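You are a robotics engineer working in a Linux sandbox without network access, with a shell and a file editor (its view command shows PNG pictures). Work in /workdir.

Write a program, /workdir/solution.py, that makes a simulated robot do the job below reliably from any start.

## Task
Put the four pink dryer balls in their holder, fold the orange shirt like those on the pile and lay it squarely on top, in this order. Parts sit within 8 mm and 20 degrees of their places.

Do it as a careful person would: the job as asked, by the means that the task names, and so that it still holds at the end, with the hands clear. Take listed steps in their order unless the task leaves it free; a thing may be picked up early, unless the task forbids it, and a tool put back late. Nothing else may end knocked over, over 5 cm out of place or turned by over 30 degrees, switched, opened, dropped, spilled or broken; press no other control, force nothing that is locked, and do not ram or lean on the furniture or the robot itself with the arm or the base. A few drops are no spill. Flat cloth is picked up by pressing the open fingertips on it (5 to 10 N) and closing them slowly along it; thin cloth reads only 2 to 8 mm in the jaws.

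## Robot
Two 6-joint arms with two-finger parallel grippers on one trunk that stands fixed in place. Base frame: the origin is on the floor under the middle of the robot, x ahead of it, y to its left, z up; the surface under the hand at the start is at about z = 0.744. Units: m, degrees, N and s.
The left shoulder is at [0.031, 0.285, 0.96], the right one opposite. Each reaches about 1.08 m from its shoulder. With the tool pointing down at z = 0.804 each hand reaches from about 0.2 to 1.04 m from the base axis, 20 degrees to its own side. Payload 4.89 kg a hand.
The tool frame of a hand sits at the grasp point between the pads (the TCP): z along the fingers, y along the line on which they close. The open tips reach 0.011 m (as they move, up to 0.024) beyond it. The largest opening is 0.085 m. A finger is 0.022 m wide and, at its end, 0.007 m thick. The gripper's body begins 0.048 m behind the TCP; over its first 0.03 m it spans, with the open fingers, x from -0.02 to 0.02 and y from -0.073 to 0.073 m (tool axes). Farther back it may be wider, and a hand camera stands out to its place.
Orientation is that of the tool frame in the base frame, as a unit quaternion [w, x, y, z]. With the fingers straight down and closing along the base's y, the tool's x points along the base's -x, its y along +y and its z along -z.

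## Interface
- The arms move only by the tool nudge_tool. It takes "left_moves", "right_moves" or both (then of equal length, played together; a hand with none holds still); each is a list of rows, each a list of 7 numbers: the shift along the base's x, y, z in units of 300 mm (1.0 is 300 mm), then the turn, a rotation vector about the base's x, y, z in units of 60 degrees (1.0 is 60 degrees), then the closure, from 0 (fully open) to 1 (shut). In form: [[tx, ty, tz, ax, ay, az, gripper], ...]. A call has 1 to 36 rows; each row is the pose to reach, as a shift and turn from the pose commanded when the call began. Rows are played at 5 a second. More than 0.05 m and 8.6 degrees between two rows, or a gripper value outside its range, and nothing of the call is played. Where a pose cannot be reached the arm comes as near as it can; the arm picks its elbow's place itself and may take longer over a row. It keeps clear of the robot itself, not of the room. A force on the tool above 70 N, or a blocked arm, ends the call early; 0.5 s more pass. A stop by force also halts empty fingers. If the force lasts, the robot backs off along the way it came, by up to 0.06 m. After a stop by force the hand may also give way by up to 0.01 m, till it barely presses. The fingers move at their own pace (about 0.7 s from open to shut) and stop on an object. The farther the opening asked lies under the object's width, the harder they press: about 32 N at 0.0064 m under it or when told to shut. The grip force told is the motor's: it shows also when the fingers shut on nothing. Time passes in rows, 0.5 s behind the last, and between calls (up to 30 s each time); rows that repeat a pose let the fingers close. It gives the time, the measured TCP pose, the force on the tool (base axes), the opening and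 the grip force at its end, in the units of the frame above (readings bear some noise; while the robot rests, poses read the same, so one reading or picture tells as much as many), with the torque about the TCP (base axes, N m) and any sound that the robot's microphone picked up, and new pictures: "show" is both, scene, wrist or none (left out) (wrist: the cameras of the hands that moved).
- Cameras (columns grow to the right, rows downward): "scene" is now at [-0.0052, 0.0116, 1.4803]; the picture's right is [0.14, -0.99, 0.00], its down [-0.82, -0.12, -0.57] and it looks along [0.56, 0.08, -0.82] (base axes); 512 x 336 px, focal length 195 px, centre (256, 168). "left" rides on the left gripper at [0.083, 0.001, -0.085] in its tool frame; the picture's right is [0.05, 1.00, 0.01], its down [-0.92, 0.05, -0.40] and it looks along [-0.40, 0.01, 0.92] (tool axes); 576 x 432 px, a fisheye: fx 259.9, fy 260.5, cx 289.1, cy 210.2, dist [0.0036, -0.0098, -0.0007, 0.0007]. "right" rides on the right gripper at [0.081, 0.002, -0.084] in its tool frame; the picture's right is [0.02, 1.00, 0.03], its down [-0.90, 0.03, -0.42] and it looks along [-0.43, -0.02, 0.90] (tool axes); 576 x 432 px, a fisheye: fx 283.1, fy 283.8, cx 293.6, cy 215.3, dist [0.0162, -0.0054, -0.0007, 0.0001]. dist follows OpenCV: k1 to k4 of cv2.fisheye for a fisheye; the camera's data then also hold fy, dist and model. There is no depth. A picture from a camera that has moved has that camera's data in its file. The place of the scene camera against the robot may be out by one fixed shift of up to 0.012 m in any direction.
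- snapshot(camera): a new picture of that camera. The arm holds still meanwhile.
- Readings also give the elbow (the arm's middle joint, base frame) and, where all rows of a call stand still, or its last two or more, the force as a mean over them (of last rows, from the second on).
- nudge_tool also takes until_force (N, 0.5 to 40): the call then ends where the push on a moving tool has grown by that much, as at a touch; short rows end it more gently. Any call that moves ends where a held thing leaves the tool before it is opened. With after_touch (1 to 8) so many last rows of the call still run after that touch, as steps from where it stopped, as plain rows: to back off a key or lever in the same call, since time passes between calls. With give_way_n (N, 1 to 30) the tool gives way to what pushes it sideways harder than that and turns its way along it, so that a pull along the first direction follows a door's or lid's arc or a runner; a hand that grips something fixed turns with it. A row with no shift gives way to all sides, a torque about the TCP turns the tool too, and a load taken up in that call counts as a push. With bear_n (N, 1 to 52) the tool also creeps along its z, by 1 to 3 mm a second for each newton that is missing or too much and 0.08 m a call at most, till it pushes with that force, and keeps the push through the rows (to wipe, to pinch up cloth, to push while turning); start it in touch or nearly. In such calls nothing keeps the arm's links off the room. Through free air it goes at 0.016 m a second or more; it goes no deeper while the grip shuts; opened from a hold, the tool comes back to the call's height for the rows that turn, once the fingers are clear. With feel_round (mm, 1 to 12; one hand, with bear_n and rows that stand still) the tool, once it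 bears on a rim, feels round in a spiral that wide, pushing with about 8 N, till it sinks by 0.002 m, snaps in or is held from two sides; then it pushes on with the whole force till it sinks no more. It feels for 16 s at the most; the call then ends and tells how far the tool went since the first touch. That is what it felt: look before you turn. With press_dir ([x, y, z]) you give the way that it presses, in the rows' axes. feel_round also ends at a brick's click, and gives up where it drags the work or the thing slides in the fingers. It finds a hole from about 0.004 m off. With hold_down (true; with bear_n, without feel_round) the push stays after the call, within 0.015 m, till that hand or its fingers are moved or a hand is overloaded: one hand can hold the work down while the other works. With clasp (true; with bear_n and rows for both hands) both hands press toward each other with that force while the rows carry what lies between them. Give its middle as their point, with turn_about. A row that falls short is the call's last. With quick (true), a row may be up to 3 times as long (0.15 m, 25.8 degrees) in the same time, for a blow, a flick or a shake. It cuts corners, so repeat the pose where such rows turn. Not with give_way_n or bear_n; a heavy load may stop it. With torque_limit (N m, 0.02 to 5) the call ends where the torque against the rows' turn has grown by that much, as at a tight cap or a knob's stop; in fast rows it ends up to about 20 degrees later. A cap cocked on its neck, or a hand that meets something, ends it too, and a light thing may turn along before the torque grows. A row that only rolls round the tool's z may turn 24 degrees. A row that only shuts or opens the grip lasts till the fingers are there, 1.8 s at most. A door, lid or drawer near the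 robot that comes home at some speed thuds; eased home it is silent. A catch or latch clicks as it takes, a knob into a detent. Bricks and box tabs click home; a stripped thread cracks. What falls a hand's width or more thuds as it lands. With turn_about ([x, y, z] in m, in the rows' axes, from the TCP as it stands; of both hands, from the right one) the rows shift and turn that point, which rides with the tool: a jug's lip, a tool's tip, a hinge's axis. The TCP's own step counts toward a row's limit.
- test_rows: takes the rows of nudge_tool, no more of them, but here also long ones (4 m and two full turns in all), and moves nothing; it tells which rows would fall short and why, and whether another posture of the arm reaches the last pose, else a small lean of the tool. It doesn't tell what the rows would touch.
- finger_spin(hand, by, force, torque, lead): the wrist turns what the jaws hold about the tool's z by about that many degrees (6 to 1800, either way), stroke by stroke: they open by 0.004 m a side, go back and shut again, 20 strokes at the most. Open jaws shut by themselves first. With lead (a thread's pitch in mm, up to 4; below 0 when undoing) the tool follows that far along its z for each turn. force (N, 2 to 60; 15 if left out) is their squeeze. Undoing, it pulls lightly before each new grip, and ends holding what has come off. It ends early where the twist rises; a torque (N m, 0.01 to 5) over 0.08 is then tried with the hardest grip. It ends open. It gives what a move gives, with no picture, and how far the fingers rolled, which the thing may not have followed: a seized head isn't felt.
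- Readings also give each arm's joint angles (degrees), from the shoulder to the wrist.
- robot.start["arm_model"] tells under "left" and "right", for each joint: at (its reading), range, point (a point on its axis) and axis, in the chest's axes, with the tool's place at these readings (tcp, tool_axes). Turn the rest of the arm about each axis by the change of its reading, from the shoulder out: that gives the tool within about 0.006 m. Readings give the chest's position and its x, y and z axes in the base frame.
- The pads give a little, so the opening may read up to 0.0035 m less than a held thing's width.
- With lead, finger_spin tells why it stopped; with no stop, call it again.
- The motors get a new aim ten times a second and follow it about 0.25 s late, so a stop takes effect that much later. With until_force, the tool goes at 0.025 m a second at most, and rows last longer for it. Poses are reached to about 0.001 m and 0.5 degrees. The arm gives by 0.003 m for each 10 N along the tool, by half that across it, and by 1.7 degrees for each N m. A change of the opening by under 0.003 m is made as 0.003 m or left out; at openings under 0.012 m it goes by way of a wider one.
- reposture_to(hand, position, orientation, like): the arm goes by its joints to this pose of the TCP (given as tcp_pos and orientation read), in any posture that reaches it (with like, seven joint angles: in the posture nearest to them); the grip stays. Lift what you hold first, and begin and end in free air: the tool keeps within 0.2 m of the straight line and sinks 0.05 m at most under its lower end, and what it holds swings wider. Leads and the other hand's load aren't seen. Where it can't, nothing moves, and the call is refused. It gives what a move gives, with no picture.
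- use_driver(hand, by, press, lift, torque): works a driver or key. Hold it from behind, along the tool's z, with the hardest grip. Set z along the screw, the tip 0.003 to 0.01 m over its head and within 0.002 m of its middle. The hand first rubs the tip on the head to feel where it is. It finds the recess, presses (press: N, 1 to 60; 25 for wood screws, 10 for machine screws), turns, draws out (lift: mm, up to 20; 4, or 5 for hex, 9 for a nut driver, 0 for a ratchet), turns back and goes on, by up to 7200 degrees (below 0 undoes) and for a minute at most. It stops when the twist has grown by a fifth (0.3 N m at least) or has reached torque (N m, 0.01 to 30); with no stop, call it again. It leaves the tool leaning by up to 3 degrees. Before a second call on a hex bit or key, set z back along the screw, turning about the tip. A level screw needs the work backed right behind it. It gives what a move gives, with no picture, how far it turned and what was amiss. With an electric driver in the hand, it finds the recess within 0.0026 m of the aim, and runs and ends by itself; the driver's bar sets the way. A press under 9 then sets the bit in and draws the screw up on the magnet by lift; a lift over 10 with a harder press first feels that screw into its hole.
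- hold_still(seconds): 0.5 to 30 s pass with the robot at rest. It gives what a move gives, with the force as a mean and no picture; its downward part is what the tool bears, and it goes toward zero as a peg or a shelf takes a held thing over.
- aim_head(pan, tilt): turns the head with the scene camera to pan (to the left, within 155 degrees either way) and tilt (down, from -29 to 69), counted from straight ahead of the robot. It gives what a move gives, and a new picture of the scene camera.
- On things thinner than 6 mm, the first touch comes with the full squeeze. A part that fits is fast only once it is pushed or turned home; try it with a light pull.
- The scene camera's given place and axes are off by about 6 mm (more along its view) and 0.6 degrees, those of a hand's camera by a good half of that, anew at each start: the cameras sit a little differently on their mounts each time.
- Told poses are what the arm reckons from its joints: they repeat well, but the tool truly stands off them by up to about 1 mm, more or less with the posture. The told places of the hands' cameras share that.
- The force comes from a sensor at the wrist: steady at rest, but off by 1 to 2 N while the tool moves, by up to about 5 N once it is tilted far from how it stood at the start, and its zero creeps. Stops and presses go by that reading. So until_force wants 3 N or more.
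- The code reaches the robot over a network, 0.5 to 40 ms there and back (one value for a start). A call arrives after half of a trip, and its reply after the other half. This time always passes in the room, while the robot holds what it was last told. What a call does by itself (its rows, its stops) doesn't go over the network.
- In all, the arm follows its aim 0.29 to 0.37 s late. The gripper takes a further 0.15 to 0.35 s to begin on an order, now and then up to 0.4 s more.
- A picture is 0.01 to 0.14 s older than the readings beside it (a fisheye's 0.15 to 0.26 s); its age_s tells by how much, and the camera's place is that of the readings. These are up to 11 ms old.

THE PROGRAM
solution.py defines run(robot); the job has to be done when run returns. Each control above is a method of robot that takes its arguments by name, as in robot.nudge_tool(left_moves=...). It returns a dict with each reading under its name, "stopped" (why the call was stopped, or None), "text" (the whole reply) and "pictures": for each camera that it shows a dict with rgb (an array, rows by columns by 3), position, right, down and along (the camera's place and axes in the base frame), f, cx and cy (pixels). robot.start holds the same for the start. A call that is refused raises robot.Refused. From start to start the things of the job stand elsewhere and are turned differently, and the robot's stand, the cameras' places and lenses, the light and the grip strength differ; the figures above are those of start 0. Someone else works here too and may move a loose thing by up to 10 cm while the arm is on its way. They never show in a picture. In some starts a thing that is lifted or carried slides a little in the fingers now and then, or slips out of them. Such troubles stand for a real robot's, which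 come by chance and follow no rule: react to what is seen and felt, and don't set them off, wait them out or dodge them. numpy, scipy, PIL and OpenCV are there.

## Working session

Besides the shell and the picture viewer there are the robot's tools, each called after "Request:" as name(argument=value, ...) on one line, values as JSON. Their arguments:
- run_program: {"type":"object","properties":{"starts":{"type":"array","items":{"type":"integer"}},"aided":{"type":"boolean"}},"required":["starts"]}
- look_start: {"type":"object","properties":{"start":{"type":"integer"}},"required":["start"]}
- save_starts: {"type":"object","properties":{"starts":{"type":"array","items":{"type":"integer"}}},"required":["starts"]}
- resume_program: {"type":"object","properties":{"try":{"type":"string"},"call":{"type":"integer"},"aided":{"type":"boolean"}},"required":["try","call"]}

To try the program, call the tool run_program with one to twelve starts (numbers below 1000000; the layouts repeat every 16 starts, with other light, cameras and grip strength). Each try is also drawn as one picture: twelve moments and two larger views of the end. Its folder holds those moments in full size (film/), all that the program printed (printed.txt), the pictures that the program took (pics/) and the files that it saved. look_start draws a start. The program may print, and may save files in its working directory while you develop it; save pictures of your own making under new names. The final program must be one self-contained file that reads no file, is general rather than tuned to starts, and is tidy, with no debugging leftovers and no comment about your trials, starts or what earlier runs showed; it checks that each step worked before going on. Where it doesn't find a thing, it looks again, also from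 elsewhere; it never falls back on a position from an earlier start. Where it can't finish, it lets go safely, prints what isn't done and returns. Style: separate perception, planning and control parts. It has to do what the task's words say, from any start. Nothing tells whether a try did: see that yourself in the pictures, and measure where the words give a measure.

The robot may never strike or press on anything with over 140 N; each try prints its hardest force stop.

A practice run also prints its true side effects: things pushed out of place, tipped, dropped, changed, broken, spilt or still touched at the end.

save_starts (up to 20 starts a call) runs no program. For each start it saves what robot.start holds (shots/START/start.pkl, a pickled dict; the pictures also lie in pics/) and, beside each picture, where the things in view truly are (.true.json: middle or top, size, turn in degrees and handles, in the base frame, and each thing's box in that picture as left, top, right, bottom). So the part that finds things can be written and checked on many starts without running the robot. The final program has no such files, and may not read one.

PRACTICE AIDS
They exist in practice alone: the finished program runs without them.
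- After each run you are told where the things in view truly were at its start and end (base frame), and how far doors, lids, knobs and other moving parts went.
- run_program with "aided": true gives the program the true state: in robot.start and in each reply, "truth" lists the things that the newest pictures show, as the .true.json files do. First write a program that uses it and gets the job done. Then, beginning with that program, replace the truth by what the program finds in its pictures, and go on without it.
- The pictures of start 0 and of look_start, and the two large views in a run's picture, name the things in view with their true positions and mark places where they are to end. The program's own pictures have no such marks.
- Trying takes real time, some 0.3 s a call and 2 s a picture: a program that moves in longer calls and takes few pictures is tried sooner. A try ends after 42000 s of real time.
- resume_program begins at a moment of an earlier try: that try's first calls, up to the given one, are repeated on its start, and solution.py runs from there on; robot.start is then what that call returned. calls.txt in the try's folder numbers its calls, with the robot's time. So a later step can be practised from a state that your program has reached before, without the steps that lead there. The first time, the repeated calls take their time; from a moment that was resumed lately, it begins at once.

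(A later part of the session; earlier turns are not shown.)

```bash
cd /workdir/dev; cat src/30_control.py src/40_job.py
```

```text
# ======================================================================================
# Control
# ======================================================================================

ROW_TIME = 0.2
ROW_SHIFT, ROW_TURN = 0.049, 8.4
BRISK, STEADY, SLOW = 0.42, 0.23, 0.1

# A leg takes hands to poses: at a top speed, in at least so many rows, eased or evenly.
Leg = namedtuple("Leg", "poses speed rows eased", defaults=(STEADY, 1, False))


def pause(rows=1):
    return Leg({}, rows=rows)


class Rig:
    """Both arms: moves given as poses in the base frame, readings and pictures."""

    def __init__(self, robot):
        self.robot = robot
        self.reading = robot.start
        self.aim = {hand: self.measured(hand) for hand in HANDS}

    def measured(self, hand):
        w, x, y, z = self.reading[hand + "_orientation"]
        return Pose(np.array(self.reading[hand + "_tcp_pos"], float),
                    Rotation.from_quat([x, y, z, w]).as_matrix(), min(self.gap(hand), FULL_GAP))

    def gap(self, hand):
        return float(self.reading[hand + "_finger_gap"])

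    def force(self, hand):
        return np.array(self.reading[hand + "_wrist_force"], float)

    def look(self, camera):
        return View(self.robot.snapshot(camera=camera)["pictures"][camera])

    def face(self, point):
        """Turn the head to a point and return what it sees."""
        offset = point - [0.0, 0.0, 1.49]
        tilt = np.clip(-yaw_of((np.hypot(offset[0], offset[1]), offset[2])), -28, 68)
        self.reading = self.robot.aim_head(pan=yaw_of(offset), tilt=float(tilt))
        return View(self.reading["pictures"]["scene"])

    def move(self, *legs, **options):
        """Play legs in turn. Returns whether they ran without a stop."""
        hands = [hand for hand in HANDS if any(hand in leg.poses for leg in legs)] or ["left"]
        tracks = {hand: [self.aim[hand]] for hand in hands}
        for leg in legs:
            paths = {hand: self._path(hand, tracks[hand][-1], leg.poses.get(hand, Pose()))
                     for hand in hands}
            length = max(length for _, length in paths.values()) * (np.pi / 2 if leg.eased else 1)
            count = max(leg.rows, int(np.ceil(length / (leg.speed * ROW_TIME))))
            shares = np.arange(1, count + 1) / count
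            if leg.eased:
                shares = (1 - np.cos(np.pi * shares)) / 2
            for hand in hands:
                tracks[hand] += [paths[hand][0](share) for share in shares]
        return all(self._play({hand: tracks[hand][first:first + 36] for hand in hands}, options)
                   for first in range(1, len(tracks[hands[0]]), 36))

    @staticmethod
    def _path(hand, start, goal):
        """A straight path as a function of its share, and its length with turns counted in."""
        goal = Pose(*(old if new is None else new for old, new in zip(start, goal)))
        axis = np.cross(start.rot[:, 2], goal.rot[:, 2])
        swing = yaw_of((start.rot[:, 2] @ goal.rot[:, 2], np.linalg.norm(axis)))
        twist = yaw_of((turn(axis, swing) @ start.rot).T @ goal.rot[:, 0])

        def pose(share):
            return Pose(start.pos + share * (goal.pos - start.pos),
                        turn(axis, swing * share) @ start.rot @ turn(UP, twist * share),
                        start.gap + share * (goal.gap - start.gap))

        if abs(twist) > 20:
            rolls = [posture(hand, *pose(share)[:2]).roll for share in np.linspace(0, 1, 9)]
            if np.abs(np.diff(rolls)).max() > 200:
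                twist -= 360 * np.sign(twist)
        return pose, max(distance(start.pos, goal.pos), np.hypot(swing, twist) * ROW_SHIFT / ROW_TURN)

    def _play(self, tracks, options):
        options = dict(options)
        for hand, track in tracks.items():
            start = self.aim[hand]
            options[hand + "_moves"] = [
                [*((pose.pos - start.pos) / 0.3).tolist(),
                 *(turn_between(start.rot, pose.rot) / 60).tolist(),
                 float(np.clip(1 - pose.gap / FULL_GAP, 0, 1))] for pose in track]
            if any(distance(a.pos, b.pos) > ROW_SHIFT or np.linalg.norm(turn_between(a.rot, b.rot)) > ROW_TURN
                   for a, b in zip([start] + track, track)):
                options["quick"] = True
        self.reading = self.robot.nudge_tool(**options)
        stopped = self.reading["stopped"]
        for hand, track in tracks.items():
            here = self.measured(hand)
            astray = (distance(here.pos, track[-1].pos) > 0.015
                      or np.linalg.norm(turn_between(here.rot, track[-1].rot)) > 4)
            lost = stopped or astray or "bear_n" in options
            self.aim[hand] = Pose(here.pos, here.rot, track[-1].gap) if lost else track[-1]
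        return not stopped

    def travel(self, poses, clear_z, *then):
        """Take hands to poses, crossing the table no lower than `clear_z`."""
        rise, cross = {}, {}
        for hand, pose in poses.items():
            here = self.aim[hand].pos
            if distance(here[:2], pose.pos[:2]) > 0.03:
                if here[2] < clear_z - 0.005:
                    rise[hand] = Pose(at(here, clear_z))
                if pose.pos[2] < clear_z - 0.005:
                    cross[hand] = pose._replace(pos=at(pose.pos, clear_z))
        legs = [Leg(rise, BRISK)] if rise else []
        legs.append(Leg({**poses, **cross}, BRISK))
        legs += [Leg(poses)] if cross else []
        return self.move(*legs, *then)

    def touch_down(self, hand, depth):
        """Lower a hand till it touches. Returns the fingertips' height, or None."""
        if self.move(Leg({hand: Pose(self.aim[hand].pos - depth * UP)}, 0.02), until_force=3.5):
            return None
        return self.measured(hand).pos[2] - tip_reach(self.gap(hand))


# ======================================================================================
# The job
# ======================================================================================

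class Scene:
    """What is known of the table and the things on it, and the looks that keep it fresh."""

    LOOKOUTS = ((0.55, 0.33), (0.68, 0.22), (0.4, 0.55), (0.38, 0.25))

    def __init__(self, rig):
        self.rig = rig
        self.z = NOMINAL_TABLE_Z
        self.table = self.holder = self.pile = self.heap = None
        self.balls = []
        self.bearing = 0.0

    @property
    def clear_z(self):
        return self.z + 0.15

    def overview(self, lookout):
        x, y = self.LOOKOUTS[lookout % len(self.LOOKOUTS)]
        swing = turn(UP, np.clip(self.bearing, -25, 25))
        poses = {hand: Pose(swing @ [x, y * SIDE[hand], self.z + 0.38], swing @ tool_axes(0), FULL_GAP)
                 for hand in HANDS}
        self.rig.travel(poses, self.clear_z, pause(2))
        return [self.rig.look(camera) for camera in ("scene",) + HANDS]

    def survey(self):
        """Find everything, measuring the table's height by touch."""
        views = []
        for lookout in range(len(self.LOOKOUTS)):
            views += self.overview(lookout)
            if self._identify(views):
                break
            views.append(self.rig.face(at(0.7 * heading(self.bearing), self.z)))
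        else:
            raise Stuck("the table, the holder, the pile or the shirt was not found")
        self._feel_height()
        self._identify(views)

    def _identify(self, views):
        grid = Grid((0.65, 0.0), 1.0, 0.004)

        def nearest_sighting(finder, place_of):
            seen = [(view, finder(view, grid, self.z)) for view in views]
            seen = [(distance(view.pos[:2], place_of(found)) / (view.pos[2] - self.z), found)
                    for view, found in seen if found is not None]
            return min(seen, key=lambda sighting: sighting[0])[1] if seen else None

        holder = nearest_sighting(find_holder, lambda box: box.centre)
        pile = nearest_sighting(find_pile, lambda box: box.centre)
        heap = nearest_sighting(find_heap, lambda place: place)
        places = [box.centre for box in (holder, pile) if box] + ([] if heap is None else [heap])
        if places:
            self.bearing = yaw_of(np.mean(places, axis=0))
        if len(places) < 3:
            return False
        table = find_table(views, self.z, np.array(places))
        if table is None:
            return False
        self.holder, self.pile, self.heap, self.table = holder, pile, heap, table
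        self.list_balls(views)
        return True

    def list_balls(self, views):
        """Merge the balls of several views, trusting the steepest sighting of each."""
        grid = Grid((0.65, 0.0), 1.0, 0.004)
        seen = [(distance(view.pos[:2], ball) / (view.pos[2] - self.z), ball)
                for view in views for ball in find_balls(view, grid, self.z)]
        self.balls = []
        for slant, ball in sorted(seen, key=lambda sighting: sighting[0]):
            if (slant < 1.6 and self.table.margin(ball) > -0.02
                    and all(distance(ball, known) > 0.042 for known in self.balls)):
                self.balls.append(ball)

    def room(self, places, but=None):
        """Free distance round places, up to the holder, the pile and the balls."""
        free = np.minimum(box_distance(self.holder, places), box_distance(self.pile, places) - 0.01)
        for ball in self.balls:
            if but is None or distance(ball, but) > 0.03:
                free = np.minimum(free, np.linalg.norm(places[..., :2] - ball, axis=-1) - BALL_RADIUS)
        return free

    def free_spot(self, hands, near):
        """An empty place on the table that the hands reach with their fingers down."""
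        places = Grid(near, 0.6, 0.03).places().reshape(-1, 2)
        free = np.minimum(self.room(places), self.table.margin(places))
        free = np.minimum(free, np.linalg.norm(places - self.heap, axis=1) - 0.13)
        merit = np.minimum(free, 0.12) - 0.1 * np.linalg.norm(places - near, axis=1)
        for place in places[np.argsort(-merit)]:
            if all(reaches(hand, at(place, self.z + rise), tool_axes(outward_yaw(hand, place)), 0.03)
                   for hand in hands for rise in (0.0, 0.16)):
                return place
        raise Stuck("no free place on the table is within reach")

    def _feel_height(self):
        spot = self.free_spot(["right"], (self.heap + self.pile.centre) / 2)
        above = Pose(at(spot, self.z + 0.045), tool_axes(outward_yaw("right", spot)), 0.0)
        self.rig.travel({"right": above}, self.clear_z, pause())
        height = self.rig.touch_down("right", 0.055)
        if height is None:
            raise Stuck("the table's top was not felt")
        self.z = self.table.z = height
        self.rig.move(Leg({"right": Pose(at(spot, self.clear_z))}))


class BallStowing:
    """Takes the loose balls to the holder's cells, one by one."""

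    GRASP_HEIGHT = 0.036
    SEATED = 0.014

    def __init__(self, rig, scene):
        self.rig, self.scene = rig, scene

    def run(self):
        scene = self.scene
        for attempt in range(16):
            loose = [ball for ball in scene.balls if not self._seated(ball)]
            if loose and self._stow(min(loose, key=lambda ball: distance(ball, scene.holder.centre))):
                continue
            if not loose and not self._empty_cells(self._holder_hand()):
                return
            views = scene.overview(attempt)
            grid = Grid(scene.holder.centre, 0.3, 0.003)
            sightings = (find_holder(view, grid, scene.z) for view in reversed(views))
            scene.holder = next((box for box in sightings if box), scene.holder)
            scene.list_balls(views)
            self._empty_cells(self._holder_hand())
        raise Stuck("not all four balls are in the holder")

    def _seated(self, ball):
        return min(distance(ball, cell) for cell in holder_cells(self.scene.holder)) < self.SEATED

    def _holder_hand(self):
        return min(HANDS, key=lambda hand: distance(ARM_BASE[hand][:2], self.scene.holder.centre))

    def _go(self, hand, pose):
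        """Bring a hand to rest at a pose while the other one waits on its own side."""
        idle = OTHER[hand]
        aside = Pose(np.array([0.45, 0.5 * SIDE[idle], self.scene.z + 0.36]), tool_axes(0))
        self.rig.travel({hand: pose, idle: aside}, self.scene.clear_z, pause(2))

    def _holds_ball(self, hand):
        return self.rig.aim[hand].gap < 0.03 < self.rig.gap(hand)

    def _refresh_balls(self, hand, view, centre, radius):
        """Replace what is known of the balls round a place by what a close view shows."""
        scene = self.scene
        seen = find_balls(view, Grid(centre, radius + 0.04, 0.0015), scene.z)
        if self._holds_ball(hand):
            toward_held = unit(self.rig.aim[hand].pos - view.pos)
            seen = [ball for ball in seen
                    if unit(at(ball, scene.z + BALL_RADIUS) - view.pos) @ toward_held < 0.955]
        seen = [ball for ball in seen if distance(ball, centre) < radius]
        scene.balls = seen + [ball for ball in scene.balls if distance(ball, centre) >= radius
                              and all(distance(ball, new) > 0.04 for new in seen)]
        return seen

    def _empty_cells(self, hand):
        """Look at the holder from above and return its empty cells."""
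        scene = self.scene
        for height in (0.26, 0.26, 0.38, 0.26, 0.45, 0.26):
            self._go(hand, viewpoint(hand, at(scene.holder.centre, scene.z), height))
            view = self.rig.look(hand)
            holder = find_holder(view, Grid(scene.holder.centre, 0.25, 0.001), scene.z)
            if holder is None:
                continue
            shift = distance(holder.centre, scene.holder.centre)
            scene.holder = holder
            if shift < 0.025 and height < 0.3:
                balls = self._refresh_balls(hand, view, holder.centre, 0.085)
                return [cell for cell in holder_cells(holder)
                        if all(distance(cell, ball) > self.SEATED for ball in balls)]
        raise Stuck("the ball holder is no longer to be seen")

    def _stow(self, ball):
        """Take one ball to the holder, or nearer to the hand that reaches the holder."""
        scene = self.scene
        hand = self._holder_hand()
        if self._grasp_pose(hand, ball) is not None:
            return self._pick(hand, ball) and self._put_in_holder(hand)
        hand = OTHER[hand]
        if not self._pick(hand, ball):
            return False
        spot = scene.free_spot(HANDS, ball)
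        low = Pose(at(spot, scene.z + self.GRASP_HEIGHT + 0.012), tool_axes(outward_yaw(hand, spot)))
        self._go(hand, low)
        self.rig.touch_down(hand, 0.025)
        self._let_go(hand)
        scene.balls.append(spot)
        return True

    def _grasp_pose(self, hand, ball):
        scene = self.scene
        lifted = 0.012 if box_distance(scene.holder, ball) < 0 else 0.0
        middle = at(ball, scene.z + BALL_RADIUS + lifted)
        rot = plan_ball_grasp(hand, middle, lambda spots: scene.room(spots, but=ball))
        if rot is None:
            return None
        return Pose(middle - (self.GRASP_HEIGHT - BALL_RADIUS) * rot[:, 2], rot, 0.078)

    def _pick(self, hand, ball):
        rig, scene = self.rig, self.scene
        back = 0.13
        for _ in range(7):
            grasp = self._grasp_pose(hand, ball)
            if grasp is None:
                return False
            self._go(hand, grasp._replace(pos=grasp.pos - back * grasp.rot[:, 2]))
            seen = self._refresh_balls(hand, rig.look(hand), ball, 0.13 if back > 0.1 else 0.035)
            seen = [found for found in seen if not self._seated(found)]
            if not seen:
                if back > 0.1:
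                    return False
                back = 0.16
                continue
            found = min(seen, key=lambda place: distance(place, ball))
            shift, ball = found - ball, found
            if back < 0.1 and np.linalg.norm(shift) < 0.01:
                break
            back = 0.055 if np.linalg.norm(shift) < 0.03 else 0.13
        else:
            return False
        goal = grasp.pos + at(shift, 0)
        arrived = rig.move(Leg({hand: Pose(goal - 0.04 * grasp.rot[:, 2])}, SLOW), Leg({hand: Pose(goal)}, SLOW))
        if arrived:
            rig.move(Leg({hand: Pose(gap=0.056)}), Leg({hand: Pose(gap=0.02)}))
        rig.move(Leg({hand: Pose(goal + 0.02 * UP)}, SLOW), Leg({hand: Pose(goal + 0.02 * UP - 0.11 * grasp.rot[:, 2])}))
        scene.balls = [known for known in scene.balls if distance(known, ball) > 0.02]
        return self._holds_ball(hand)

    def _put_in_holder(self, hand):
        rig, scene = self.rig, self.scene
        for _ in range(4):
            cells = self._empty_cells(hand)
            if not self._holds_ball(hand):
                return False
            if not cells:
                raise Stuck("the holder has no empty cell for the ball in hand")
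            cell = max(cells, key=lambda place: distance(place, ARM_BASE[hand][:2]))
            rot = plan_ball_release(hand, at(cell, scene.z + 0.04), scene.holder)
            if rot is None:
                raise Stuck("the holder is out of reach")
            beyond = tip_reach(rig.gap(hand)) - (self.GRASP_HEIGHT - BALL_RADIUS)
            tips_below = beyond * abs(rot[2, 2]) + FINGER_WIDTH / 2 * abs(rot[2, 0])
            rim = scene.z + HOLDER_HEIGHT * scene.holder.size.mean() / 0.123
            goal = at(cell, rim + tips_below + 0.002) - (self.GRASP_HEIGHT - BALL_RADIUS) * rot[:, 2]
            self._go(hand, Pose(goal + 0.05 * UP, rot))
            if not self._holds_ball(hand):
                return False
            if holder_in_place(rig.look(hand), scene.holder, scene.z):
                break
        else:
            raise Stuck("the holder does not stay in place")
        rig.move(Leg({hand: Pose(goal + 0.018 * UP)}, SLOW))
        rig.move(Leg({hand: Pose(goal)}, 0.025), until_force=5)
        self._let_go(hand)
        self._empty_cells(hand)
        return True

    def _let_go(self, hand):
        here = self.rig.aim[hand]
        self.rig.move(Leg({hand: Pose(gap=min(self.rig.gap(hand) + 0.01, FULL_GAP))}), pause(2),
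                      Leg({hand: Pose(here.pos + 0.02 * UP - 0.03 * here.rot[:, 2])}, SLOW),
                      Leg({hand: Pose(here.pos + 0.05 * UP - 0.07 * here.rot[:, 2])}))
```

```bash
cd /workdir/dev; cat src/45_shirt.py exp/pre.py exp/e4.py debug.py build.py util.py tops.py sheet.py ed.py
```

```text
class ClothHandling:
    """Pinching, releasing and looking at the shirt on the table."""

    def __init__(self, rig, scene):
        self.rig, self.scene = rig, scene

    def aside(self, hand):
        return Pose(np.array([0.42, 0.58 * SIDE[hand], self.scene.z + 0.3]), tool_axes(0), FULL_GAP)

    def holds(self, hand):
        return self.rig.aim[hand].gap == 0 and self.rig.gap(hand) > 0.0012

    def tips_at(self, hand, place, height, yaw, gap):
        """The pose with the fingertips at a height over a place, leaning if it is far away."""
        for lean in range(0, 51, 5):
            rot = tool_axes(yaw, lean)
            tips = at(place, self.scene.z + height + FINGER_WIDTH / 2 * abs(rot[2, 0]))
            pose = Pose(tips - tip_reach(gap) * rot[:, 2], rot, gap)
            if reaches(hand, pose.pos, rot):
                break
        return pose

    def view(self, centre, height=0.46):
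        """Look down on a place with the nearer hand, the other one out of the way."""
        scene = self.scene
        hand = min(HANDS, key=lambda name: distance(ARM_BASE[name][:2], centre))
        over = viewpoint(hand, at(centre, scene.z), height, scene.table.yaw)._replace(gap=FULL_GAP)
        self.rig.travel({hand: over, OTHER[hand]: self.aside(OTHER[hand])}, scene.z + 0.12, pause(1))
        return self.rig.look(hand)

    def pinch(self, spots, gap=0.05, rows=3):
        """Press the open fingertips on the cloth at (place, yaw) and shut them along it."""
        def poses(height, opening):
            return {hand: self.tips_at(hand, place, height, yaw, opening)
                    for hand, (place, yaw) in spots.items()}

        self.rig.travel(poses(0.035, gap), self.scene.z + 0.12, Leg(poses(0.0005, gap), 0.07), pause(1),
                        Leg(poses(0.001, 0.0), rows=rows))
        return all(self.holds(hand) for hand in spots)

    def release(self, hands, gap=0.05):
        rig = self.rig
        rig.move(Leg({hand: Pose(gap=gap) for hand in hands}),
                 Leg({hand: Pose(rig.aim[hand].pos - 0.05 * rig.aim[hand].rot[:, 2] + 0.02 * UP) for hand in hands}))


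class Unfolding(ClothHandling):
    """Turns the crumpled shirt into one that lies flat."""

    def grab_heap(self, hand):
        rig, scene = self.rig, self.scene
        yaw = outward_yaw(hand, scene.heap)
        rig.travel({hand: self.tips_at(hand, scene.heap, 0.09, yaw, 0.05), OTHER[hand]: self.aside(OTHER[hand])},
                   scene.clear_z, Leg({hand: self.tips_at(hand, scene.heap, 0.028, yaw, 0.05)}, SLOW),
                   Leg({hand: Pose(gap=0.0)}))

    def hang(self, trail, height):
        """Lift the shirt over the start of the trail and return how far it hangs down."""
        rig, z, holder = self.rig, self.scene.z, trail.holder
        rot = tool_axes(outward_yaw(holder, trail.start))
        rig.move(Leg({holder: leaned(holder, at((rig.aim[holder].pos[:2] + trail.start) / 2, z + 0.4), rot),
                      OTHER[holder]: self.aside(OTHER[holder])}, BRISK),
                 Leg({holder: leaned(holder, at(trail.start, z + height - 0.08), rot)}, BRISK),
                 Leg({holder: leaned(holder, at(trail.start, z + height), rot)}), pause(2))
        length = min(hanging_length(rig.look("scene"), rig.aim[holder].pos), height)
        print('LENGTH', length); _shirt(rig.robot, 'hang')
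        return length

    def take_lowest_point(self, trail, length, taker):
        """Trail the hanging shirt's tip out on the table and pinch it with `taker`."""
        rig, scene, holder = self.rig, self.scene, trail.holder
        rot = tool_axes(outward_yaw(holder, trail.start))
        touch = leaned(holder, at(trail.start, min(scene.z + length + 0.02, rig.aim[holder].pos[2])), rot)
        if taker == holder:
            low = at(trail.end, scene.z + 0.09)
        else:
            low = at(0.85 * trail.end + 0.15 * trail.start, scene.z + length - 0.24)
        rig.move(Leg({holder: touch}, BRISK), Leg({holder: leaned(holder, low, rot)}, 0.35, eased=True))
        if taker == holder:
            self.release([holder], 0.07)
        spot = 0.8 * trail.start + 0.2 * trail.end
        watch = viewpoint(taker, at(spot if taker == holder else trail.start, scene.z), 0.27, scene.table.yaw)
        rig.move(Leg({taker: watch._replace(gap=FULL_GAP)}, BRISK), pause(1))
        shape = Silhouette(rig.look(taker), scene.table, spot, scene.z + 0.006)
        tip, yaw = shape.far_end(trail.end + 0.6 * unit(trail.end - trail.start))
        print('TIP', tip); _shirt(rig.robot, 'trail')
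        return self.pinch({taker: (tip, nearest_yaw(taker, tip, yaw))}, 0.06)

    def lay(self, span, drop, footprint, away, stretch=0.0, pull=0.07, speed=STEADY):
        rig, scene = self.rig, self.scene
        end, way = plan_lay(scene.table, scene.room, span, drop, footprint, away)
        left = left_of(way if away else -way)
        swing = yaw_of(left) - yaw_of(rig.aim["left"].pos - rig.aim["right"].pos)
        yaws = {hand: yaw_of(rig.aim[hand].rot[:, 1]) - 90 + swing for hand in HANDS}

        def both(behind, height, width):
            return {hand: leaned(hand, at(end - behind * way + SIDE[hand] * width / 2 * left, scene.z + height),
                                 tool_axes(yaws[hand])) for hand in HANDS}

        print('LAY', end, way, span)
        rig.move(Leg({hand: leaned(hand, at(rig.aim[hand].pos, max(rig.aim[hand].pos[2], scene.z + 0.2)),
                                   rig.aim[hand].rot) for hand in HANDS}, 0.3),
                 Leg(both(0.8 * drop, drop + 0.09, span), 0.3))
        if stretch:
            rig.move(Leg(both(0.8 * drop, drop + 0.09, span + stretch), 0.025), until_force=3)
            span = distance(rig.aim["left"].pos, rig.aim["right"].pos) - 0.01
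            print('SPAN', span)
        rig.move(Leg(both(drop + pull, drop + 0.04, span)), pause(2))
        _shirt(rig.robot, 'two')
        rig.move(Leg(both(pull, 0.06, span), speed), Leg(both(0.01, 0.035, span), 0.15),
                 Leg(both(0, 0.028, span), SLOW))
        self.release(HANDS)
        return end - drop / 2 * way


import os
START=int(os.getcwd().split('start')[-1].split('_')[0]) if 'start' in os.getcwd() else -1
def _save(sc): _pickle.dump({k:(v.__dict__ if k=='table' else tuple(v) if isinstance(v,Box) else v) for k,v in sc.__dict__.items() if k!='rig'},open('scene.pkl','wb'))
def _restore(rig,run):
    sc=Scene(rig); d=_pickle.load(open(f'/workdir/runs/{run}/scene.pkl','rb')); sc.__dict__.update(d)
    sc.table=Table(d['table']['corner'],d['table']['yaw'],d['table']['z']); sc.holder=Box(*d['holder']); sc.pile=Box(*d['pile']); return sc
def _begin(robot):
    robot=_Spy(robot); rig=Rig(robot); sc=Scene(rig)
    sc.survey(); BallStowing(rig,sc).run(); _save(sc); print('BALLS DONE',robot.n); return robot,rig,sc
def _mirror(P):
    P=np.array(P,float); return np.vstack([P,P[::-1]*[-1,1]])
def run(robot):
    robot,rig,sc=_begin(robot)
    U=Unfolding(rig,sc)
    tr=min((plan_trail(sc.table,sc.room,h) for h in HANDS),key=lambda t:t.cost+reach_cost(t.holder,sc.heap)); print(tr)
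    rig.face(at(tr.start,sc.z+0.2))
    U.grab_heap(tr.holder); height=0.62
    for i in range(3):
        L=U.hang(tr,height); height=0.82
        U.take_lowest_point(tr,L,OTHER[tr.holder] if L>0.64 else tr.holder)
        if L>0.64: break
    if not all(U.holds(k) for k in HANDS): print('LOST'); return
    away=START%2==0
    c=U.lay(0.62,0.24,_mirror([(0.35,0),(0.25,0.08),(0.15,0.22)]),away,stretch=0.16)
    for rep,(out,span) in enumerate([(0.04,0.385),(-0.04,0.24)]):
        v=U.view(c); t=_shirt(robot,'laid'); S=Silhouette(v,sc.table,c,sc.z+.004)
        oc=np.array(t['own_corners'])[:,:2]; nk=np.array(t['neck'][:2])
        pts=[]
        for sh,cf in((3,0),(2,1)):
            d=unit(oc[cf]-oc[sh]) if out>0 else unit(oc[sh]-nk); p=oc[sh]+out*d
            Q=S.places[S.depth(S.places)>0.012]; p=Q[np.linalg.norm(Q-p,axis=1).argmin()]
            pts.append((p,yaw_of(d)))
        pts.sort(key=lambda q:-q[0][1])
        if min(sc.room(p[0]) for p in pts)<0.03: print('TOO NEAR'); return
        if not U.pinch({k:(p,nearest_yaw(k,p,y)) for k,(p,y) in zip(HANDS,pts)},0.04): print('LOST'); return
        if rep==1: away=not away
        c=U.lay(span,0.31+0.02*rep,_mirror([(0.05,-0.05),(0.27,0),(0.27,0.15),(0.15,0.32)]),away)
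    U.view(c); t=_shirt(robot,'laid'); U.view(np.array(t['neck'][:2])*.7+c*.3,0.22); robot.hold_still(seconds=1)
# ---- development logging (not part of the final program)
import time as _time, pickle as _pickle, sys as _sys
_T0=_time.time()
class _Spy:
    def __init__(s,r):
        s._r=r; s.n=0; s.start=r.start; s.Refused=r.Refused; s.truth=r.start.get('truth'); s.t=r.start.get('t',0); s.log=[]; s.shirt=None; s.cpu=_time.process_time()
    def __getattr__(s,name):
        f=getattr(s._r,name)
        def g(**kw):
            cpu=_time.process_time()-s.cpu
            if _time.time()>_DEADLINE: raise SystemExit('development deadline')
            r=f(**kw); s.n+=1
            fr=_sys._getframe(1); who=[]
            while fr and len(who)<3:
                if fr.f_code.co_name not in('_play','move','<genexpr>','<listcomp>','look','travel','_go','g'): who.append(fr.f_code.co_name)
                fr=fr.f_back
            who='<'.join(who)
            if 't' in r:
                hs=[h for h in HANDS if h+'_moves' in kw]
                print(f"[{s.n}] {who} rows={len(kw[hs[0]+'_moves']) if hs else name}{'q' if kw.get('quick') else ''} dt={r['t']-s.t:.1f} t={r['t']:.1f} real={_time.time()-_T0:.0f}"+(f" cpu={cpu:.1f}" if cpu>.15 else ''),
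                      *[f"{h[0]}:{np.round(r[h+'_tcp_pos'],3).tolist()} F{r[h+'_wrist_force']} g{r[h+'_finger_gap']*1000:.1f}".replace(', ',',') for h in hs], 'STOP '+str(r['stopped']) if r['stopped'] else '',flush=True)
                extra=[l for l in r['text'].split('\n') if not l.startswith(('t:','left_','right_','chest','head pan','left joints','right joints'))]
                if extra: print('     TEXT',' | '.join(extra)[:400])
                s.t=r['t']
            if r.get('truth'):
                s.truth=r['truth']
                for t in s.truth:
                    if 'orange' in t['name']: s.shirt=t
            for c,p in (r.get('pictures') or {}).items():
                _pickle.dump({'pic':p,'truth':r.get('truth'),'who':who},open(f'v{s.n:03d}_{c}.pkl','wb'))
            s.cpu=_time.process_time()
            return r
        return g
def _shirt(robot,tag=''):
    robot.snapshot(camera='scene'); t=robot.shirt
    if t: print('   SHIRT',tag,robot.n,{k:t.get(k) for k in('centre','top_z','own_corners','neck','lies_open')},flush=True)
    return t
import builtins as _b
_LOG=open('log.txt','w')
def print(*a,**k):
    _b.print(*a,file=_LOG,flush=True)
import glob,sys,os
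os.chdir('/workdir/dev')
def lib(): return ''.join(open(f).read() for f in sorted(glob.glob('src/*.py')))
if __name__=='__main__':
    s=lib(); open('lib.py','w').write(s)
    if len(sys.argv)>1:
        if sys.argv[1]=='final': s=s.rstrip()+'\n'
        else:
            import time; s+=f'\n_DEADLINE={time.time()+60*float(os.environ.get("MIN",60))}\n'+open('debug.py').read()
            for a in sys.argv[1:]:
                if a!='dbg': s+='\n'+open(f'exp/{a}.py').read()
        compile(s,'s','exec'); open('../solution.py','w').write(s)
import json,numpy as np,pickle
from PIL import Image
def load(path):
    path=path.replace('.png','')
    d=json.load(open(path+'.json')); d['rgb']=np.array(Image.open(path+'.png').convert('RGB')); return d
def truth(s):
    T={}
    for c in ['scene','left','right']:
        for t in json.load(open(f'/workdir/shots/{s}/pics/000_{c}.true.json'))['things']: T[(t['name'],tuple(t['centre']))]=t
    return list(T.values())
def start(s): return pickle.load(open(f'/workdir/shots/{s}/start.pkl','rb'))
def grid(ims,cols,out='/workdir/pics/m.png'):
    h=max(i.shape[0] for i in ims);w=max(i.shape[1] for i in ims)
    M=np.zeros(((len(ims)+cols-1)//cols*h,cols*w,3),np.uint8)
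    for k,i in enumerate(ims):
        if i.ndim==2: i=np.dstack([i]*3)
        M[k//cols*h:k//cols*h+i.shape[0],k%cols*w:k%cols*w+i.shape[1]]=i
    Image.fromarray(M).save(out)
import glob
def pk(run,pat='*'):
    return sorted(glob.glob(f'/workdir/runs/{run}/v{pat}.pkl'))
def pv(f): return pickle.load(open(f,'rb'))
def label(im,t):
    import cv2
    im=np.ascontiguousarray(im).copy(); cv2.putText(im,t,(3,14),0,.45,(0,0,0),3); cv2.putText(im,t,(3,14),0,.45,(255,255,0),1); return im
def up(im): return np.ascontiguousarray(np.swapaxes(im,0,1)[::-1,::-1])
def scene(run):
    import lib
    sc=lib.Scene(None); d=pickle.load(open(f'/workdir/runs/{run}/scene.pkl','rb')); sc.__dict__.update(d)
    sc.table=lib.Table(d['table']['corner'],d['table']['yaw'],d['table']['z']); sc.holder=lib.Box(*d['holder']); sc.pile=lib.Box(*d['pile']); return sc
def shirt(d):
    r=[t for t in d['truth'] or [] if 'orange' in t['name']]; return r[0] if r else None
"tops.py cell cols who run... : top views"
import sys,cv2; from util import *; from lib import *
cell=float(sys.argv[1]); cols=int(sys.argv[2]); who=sys.argv[3].split(','); ims=[]
for r in sys.argv[4:]:
    sc=scene(r)
    for f in pk(r):
        if 'scene' in f: continue
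        d=pv(f); tag=d['who']+' '+f
        if any(all(x in tag for x in w.split('+')) for w in who):
            v=View(d['pic']); S=Silhouette(v,sc.table,v.pos[:2],sc.z+.004)
            if not S.area: continue
            c=(S.places.min(0)+S.places.max(0))/2; G=Grid(c,0.4,cell); im=v.from_above(v.rgb,G,sc.z+.004); t=shirt(d)
            if t:
                for i,p in enumerate(t['own_corners']+[t['neck']]): cv2.circle(im,tuple(G.to_cells(p[:2]).astype(int).tolist()),3,[(255,0,0),(0,200,0),(0,0,255),(0,0,0),(255,255,255)][i],1)
            k=int(.14/cell); ims.append(label(up(im)[k:-k],r.split('start')[-1]+' '+f.split('/')[-1][1:-4]))
grid(ims,cols)
"sheet.py out-scale cols first-call cams run..."
import sys,cv2; from util import *
sc=float(sys.argv[1]); cols=int(sys.argv[2]); who=sys.argv[3].split(','); ims=[]
for r in sys.argv[4:]:
    k=0
    for f in pk(r):
        d=pv(f); tag=d['who']+' '+f
        if any(all(x in tag for x in w.split('+')) for w in who):
            im=d['pic']['rgb']; 
            if 'scene' not in f: im=im[::-1,::-1]
            ims.append(label(cv2.resize(im,None,fx=sc,fy=sc,interpolation=cv2.INTER_AREA),r.split('start')[-1]+' '+f.split('/')[-1][1:-4])); k+=1
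    if len(sys.argv)>5 and k>cols//2:
        while len(ims)%cols: ims.append(ims[-1]*0)
grid(ims,cols)
def rep(f,a,b,n=1):
    f='/workdir/dev/'+f; s=open(f).read(); assert s.count(a)>=1,(f,a); assert n==0 or s.count(a)==n,(f,a,s.count(a)); open(f,'w').write(s.replace(a,b))
def between(f,a,b,new):
    f='/workdir/dev/'+f; s=open(f).read(); i=s.index(a); j=s.index(b,i+1) if b else len(s); open(f,'w').write(s[:i]+new+s[j:])
```

```bash
cd /workdir/dev; ls ../runs; ls ../runs/006_start0 | head -80; sed -n '/BALLS DONE/,$p' ../runs/006_start0/log.txt | cut -c1-260
```

```text
002_start1
003_start0
004_start0
004_start1
004_start15
005_start0
005_start1
005_start10
005_start12
005_start15
005_start2
005_start3
005_start4
005_start5
005_start6
005_start7
005_start8
006_start0
006_start1
006_start11
006_start13
006_start14
006_start15
006_start2
006_start3
006_start4
006_start5
006_start6
006_start9
calls.txt
film
film.png
log.txt
pics
printed.txt
scene.pkl
solution.py
v002_scene.pkl
v003_left.pkl
v004_right.pkl
v009_right.pkl
v011_right.pkl
v016_right.pkl
v018_right.pkl
v023_right.pkl
v025_right.pkl
v027_right.pkl
v032_right.pkl
v034_right.pkl
v039_right.pkl
v041_right.pkl
v043_right.pkl
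v048_right.pkl
v050_right.pkl
v055_right.pkl
v057_right.pkl
v059_right.pkl
v064_right.pkl
v066_right.pkl
v071_right.pkl
v073_right.pkl
v074_scene.pkl
v077_scene.pkl
v078_scene.pkl
v082_left.pkl
v083_scene.pkl
v086_scene.pkl
v087_scene.pkl
v090_right.pkl
v091_scene.pkl
v096_scene.pkl
v100_left.pkl
v101_scene.pkl
v105_scene.pkl
v109_left.pkl
v110_scene.pkl
v114_scene.pkl
v118_left.pkl
v119_scene.pkl
v121_left.pkl
BALLS DONE 73
Trail(cost=np.float64(0.00020949749655668344), holder='left', start=array([ 0.51228029, -0.07409402]), end=array([0.49029918, 0.34533039]))
[74] face<run<<module> rows=aim_head dt=1.3 t=84.1 real=81 
[75] grab_heap<run<<module> rows=12q dt=5.1 t=89.2 real=134 l:[0.472,0.226,0.793] F[0.4,1.2,0.6] g6.4 r:[0.42,-0.58,1.044] F[0.1,-0.3,-0.1] g85.2 
[76] hang<run<<module> rows=12q dt=3.0 t=92.2 real=187 l:[0.512,-0.074,1.364] F[0.4,1.3,-1.5] g6.0 r:[0.42,-0.58,1.044] F[-0.1,-0.2,-0.2] g85.2 
LENGTH 0.428
   SHIRT hang 78 {'centre': [0.513, -0.079, 1.199], 'top_z': 1.366, 'own_corners': [[0.519, -0.081, 0.939], [0.475, -0.049, 1.05], [0.502, -0.037, 1.234], [0.609, -0.091, 1.16]], 'neck': [0.523, -0.057, 1.232], 'lies_open': 0.11}
[79] take_lowest_point<run<<module> rows=16q dt=3.8 t=96.0 real=258 l:[0.49,0.346,0.834] F[0.3,-0.1,-0.1] g6.0 
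[80] release<take_lowest_point<run rows=3 dt=2.0 t=98.0 real=289 l:[0.49,0.346,0.904] F[0.4,0.3,-0.1] g70.5 
[81] take_lowest_point<run<<module> rows=6q dt=2.0 t=100.0 real=291 l:[0.557,0.012,0.929] F[0.0,0.3,0.3] g85.2 
TIP [ 0.48641256 -0.02818323]
   SHIRT trail 83 {'centre': [0.472, 0.237, 0.759], 'top_z': 0.804, 'own_corners': [[0.499, -0.008, 0.746], [0.425, 0.161, 0.751], [0.47, 0.303, 0.749], [0.572, 0.174, 0.749]], 'neck': [0.529, 0.298, 0.746], 'lies_open': 0.33}
[84] pinch<take_lowest_point<run rows=15q dt=4.8 t=104.8 real=337 l:[0.486,-0.028,0.769] F[-0.1,0.7,0.2] g6.0 
[85] hang<run<<module> rows=14q dt=3.4 t=108.2 real=403 l:[0.512,-0.073,1.565] F[0.7,0.2,-1.0] g5.2 r:[0.42,-0.58,1.044] F[-0.2,-0.1,-0.7] g85.2 
LENGTH 0.748
   SHIRT hang 87 {'centre': [0.52, -0.091, 1.155], 'top_z': 1.576, 'own_corners': [[0.523, -0.079, 1.541], [0.568, -0.069, 0.784], [0.499, -0.091, 0.995], [0.477, -0.143, 1.298]], 'neck': [0.509, -0.16, 1.135], 'lies_open': 0.09}
[88] take_lowest_point<run<<module> rows=11q dt=2.9 t=111.1 real=453 l:[0.494,0.283,1.252] F[-0.6,0.4,0.2] g5.2 
[89] take_lowest_point<run<<module> rows=8q dt=3.1 t=114.2 real=501 r:[0.563,-0.072,0.929] F[-0.3,-0.4,0.4] g85.2 
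TIP [ 0.53164183 -0.05695448]
   SHIRT trail 91 {'centre': [0.481, 0.217, 0.888], 'top_z': 1.254, 'own_corners': [[0.485, 0.291, 1.229], [0.516, -0.04, 0.748], [0.477, 0.177, 0.745], [0.461, 0.242, 0.991]], 'neck': [0.427, 0.254, 0.829], 'lies_open': 0.23}
[92] pinch<take_lowest_point<run rows=16q dt=5.4 t=119.6 real=594 r:[0.532,-0.057,0.77] F[-0.1,-0.3,0.8] g4.4 
LAY [0.78038265 0.16025855] [0.99862953 0.05233596] 0.62
[93] lay<run<<module> rows=8q dt=2.3 t=121.9 real=639 l:[0.572,0.46,1.074] F[-0.4,0.0,0.2] g5.2 r:[0.605,-0.159,1.074] F[-0.1,-0.2,-0.7] g4.4 
[94] lay<run<<module> rows=16 dt=3.6 t=125.5 real=704 l:[0.569,0.523,1.074] F[0.3,-1.0,0.4] g5.2 r:[0.609,-0.223,1.074] F[0.0,1.5,-0.5] g4.4 STOP stopped in row 15 (right hand): the force on the tool changed by as much as was asked; the commanded pose now lies
     TEXT stopped in row 15 (right hand): the force on the tool changed by as much as was asked; the commanded pose now lies on the row's line, as far along as the tool got
SPAN 0.7374497708876496
[95] lay<run<<module> rows=5 dt=1.6 t=127.1 real=736 l:[0.451,0.512,1.024] F[-0.2,-0.9,-0.3] g5.2 r:[0.489,-0.224,1.024] F[0.3,1.0,-0.5] g4.4 
   SHIRT two 96 {'centre': [0.469, 0.158, 0.922], 'top_z': 1.026, 'own_corners': [[0.442, 0.521, 1.001], [0.484, -0.205, 1.0], [0.469, -0.005, 0.887], [0.438, 0.318, 0.869]], 'neck': [0.451, 0.154, 0.831], 'lies_open': 0.26}
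[97] lay<run<<module> rows=12 dt=3.0 t=130.1 real=801 l:[0.76,0.528,0.773] F[-0.1,-0.8,0.6] g5.2 r:[0.799,-0.208,0.772] F[-0.7,1.2,0.2] g4.4 
[98] release<lay<run rows=3 dt=2.2 t=132.3 real=834 l:[0.76,0.528,0.843] F[0.0,0.8,-0.5] g50.1 r:[0.799,-0.209,0.842] F[0.1,0.0,-0.5] g50.1 
[99] view<run<<module> rows=9q dt=2.6 t=134.9 real=843 l:[0.687,0.156,1.119] F[-0.1,0.2,0.5] g85.2 r:[0.42,-0.58,1.044] F[0.1,0.1,-0.1] g85.2 
   SHIRT laid 101 {'centre': [0.698, 0.185, 0.749], 'top_z': 0.769, 'own_corners': [[0.752, 0.534, 0.749], [0.779, -0.159, 0.749], [0.677, 0.026, 0.745], [0.628, 0.335, 0.745]], 'neck': [0.607, 0.171, 0.75], 'lies_open': 0.64}
[102] pinch<run<<module> rows=17q dt=9.7 t=144.6 real=967 l:[0.654,0.364,0.771] F[0.9,0.1,3.3] g4.0 r:[0.706,-0.004,0.771] F[-0.2,1.4,5.0] g3.6 
LAY [0.72255831 0.11717321] [ 0.99254615 -0.12186934] 0.385
[103] lay<run<<module> rows=9q dt=2.6 t=147.2 real=1002 l:[0.499,0.338,1.144] F[-0.1,-0.2,0.3] g4.0 r:[0.452,-0.044,1.144] F[0.3,0.3,-0.7] g3.6 
[104] lay<run<<module> rows=6 dt=1.8 t=149.0 real=1030 l:[0.368,0.355,1.094] F[0.8,-0.5,0.0] g4.0 r:[0.321,-0.028,1.094] F[-0.6,0.3,-0.5] g3.6 
   SHIRT two 105 {'centre': [0.356, 0.162, 0.967], 'top_z': 1.083, 'own_corners': [[0.384, 0.367, 0.848], [0.364, -0.056, 0.864], [0.304, 0.01, 1.058], [0.346, 0.335, 1.063]], 'neck': [0.302, 0.177, 1.015], 'lies_open': 0.22}
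[106] lay<run<<module> rows=14 dt=3.4 t=152.4 real=1084 l:[0.746,0.308,0.773] F[-0.7,-0.4,1.9] g4.0 r:[0.699,-0.074,0.773] F[-0.6,0.5,1.4] g3.6 
[107] release<lay<run rows=3 dt=2.1 t=154.5 real=1111 l:[0.745,0.309,0.843] F[0.5,0.4,-0.2] g50.8 r:[0.698,-0.074,0.842] F[0.1,0.4,-0.3] g50.1 
[108] view<run<<module> rows=10q dt=2.7 t=157.2 real=1113 l:[0.595,0.138,1.119] F[0.0,0.0,-0.2] g85.2 r:[0.419,-0.58,1.044] F[-0.4,0.0,-0.4] g84.8 
   SHIRT laid 110 {'centre': [0.628, 0.129, 0.749], 'top_z': 0.768, 'own_corners': [[0.545, 0.359, 0.746], [0.534, -0.049, 0.748], [0.668, -0.031, 0.75], [0.713, 0.286, 0.75]], 'neck': [0.646, 0.133, 0.75], 'lies_open': 0.72}
[111] pinch<run<<module> rows=17q dt=9.9 t=167.1 real=1272 l:[0.697,0.25,0.772] F[0.2,-0.3,6.0] g4.4 r:[0.663,0.008,0.772] F[1.0,0.8,5.9] g4.4 
LAY [0.36514512 0.05838708] [-0.99862953 -0.05233596] 0.24
[112] lay<run<<module> rows=7q dt=3.1 t=170.2 real=1340 l:[0.623,0.193,1.163] F[-0.4,-0.1,0.2] g4.0 r:[0.634,-0.048,1.164] F[0.5,0.1,-0.4] g4.0 
[113] lay<run<<module> rows=6 dt=2.7 t=172.9 real=1402 l:[0.757,0.2,1.115] F[0.3,0.5,-0.3] g4.0 r:[0.77,-0.041,1.114] F[-0.1,0.0,-1.6] g4.0 
   SHIRT two 114 {'centre': [0.762, 0.076, 1.008], 'top_z': 1.107, 'own_corners': [[0.744, 0.193, 0.875], [0.746, -0.041, 0.856], [0.78, -0.076, 1.096], [0.775, 0.231, 1.092]], 'neck': [0.728, 0.078, 1.083], 'lies_open': 0.17}
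[115] lay<run<<module> rows=14 dt=3.4 t=176.3 real=1461 l:[0.359,0.178,0.775] F[2.6,0.3,6.0] g4.4 r:[0.371,-0.062,0.774] F[1.9,0.6,5.0] g4.0 
[116] release<lay<run rows=3 dt=2.9 t=179.2 real=1508 l:[0.358,0.178,0.843] F[0.1,0.4,0.6] g50.4 r:[0.371,-0.061,0.842] F[0.2,0.0,-0.7] g50.4 
[117] view<run<<module> rows=10q dt=2.6 t=181.8 real=1510 l:[0.556,0.069,1.12] F[0.4,0.2,1.0] g85.2 r:[0.419,-0.58,1.044] F[0.2,-0.7,-0.2] g85.2 
   SHIRT laid 119 {'centre': [0.444, 0.059, 0.751], 'top_z': 0.772, 'own_corners': [[0.567, 0.194, 0.753], [0.595, -0.052, 0.746], [0.382, -0.092, 0.761], [0.375, 0.212, 0.76]], 'neck': [0.334, 0.055, 0.746], 'lies_open': 0.53}
[120] view<run<<module> rows=5q dt=1.8 t=183.6 real=1512 l:[0.448,0.062,0.88] F[0.1,-0.2,0.4] g85.2 r:[0.419,-0.58,1.044] F[0.6,-0.1,0.1] g85.2 
[122] run<<module><_run_code rows=hold_still dt=1.6 t=185.2 real=1514 
```

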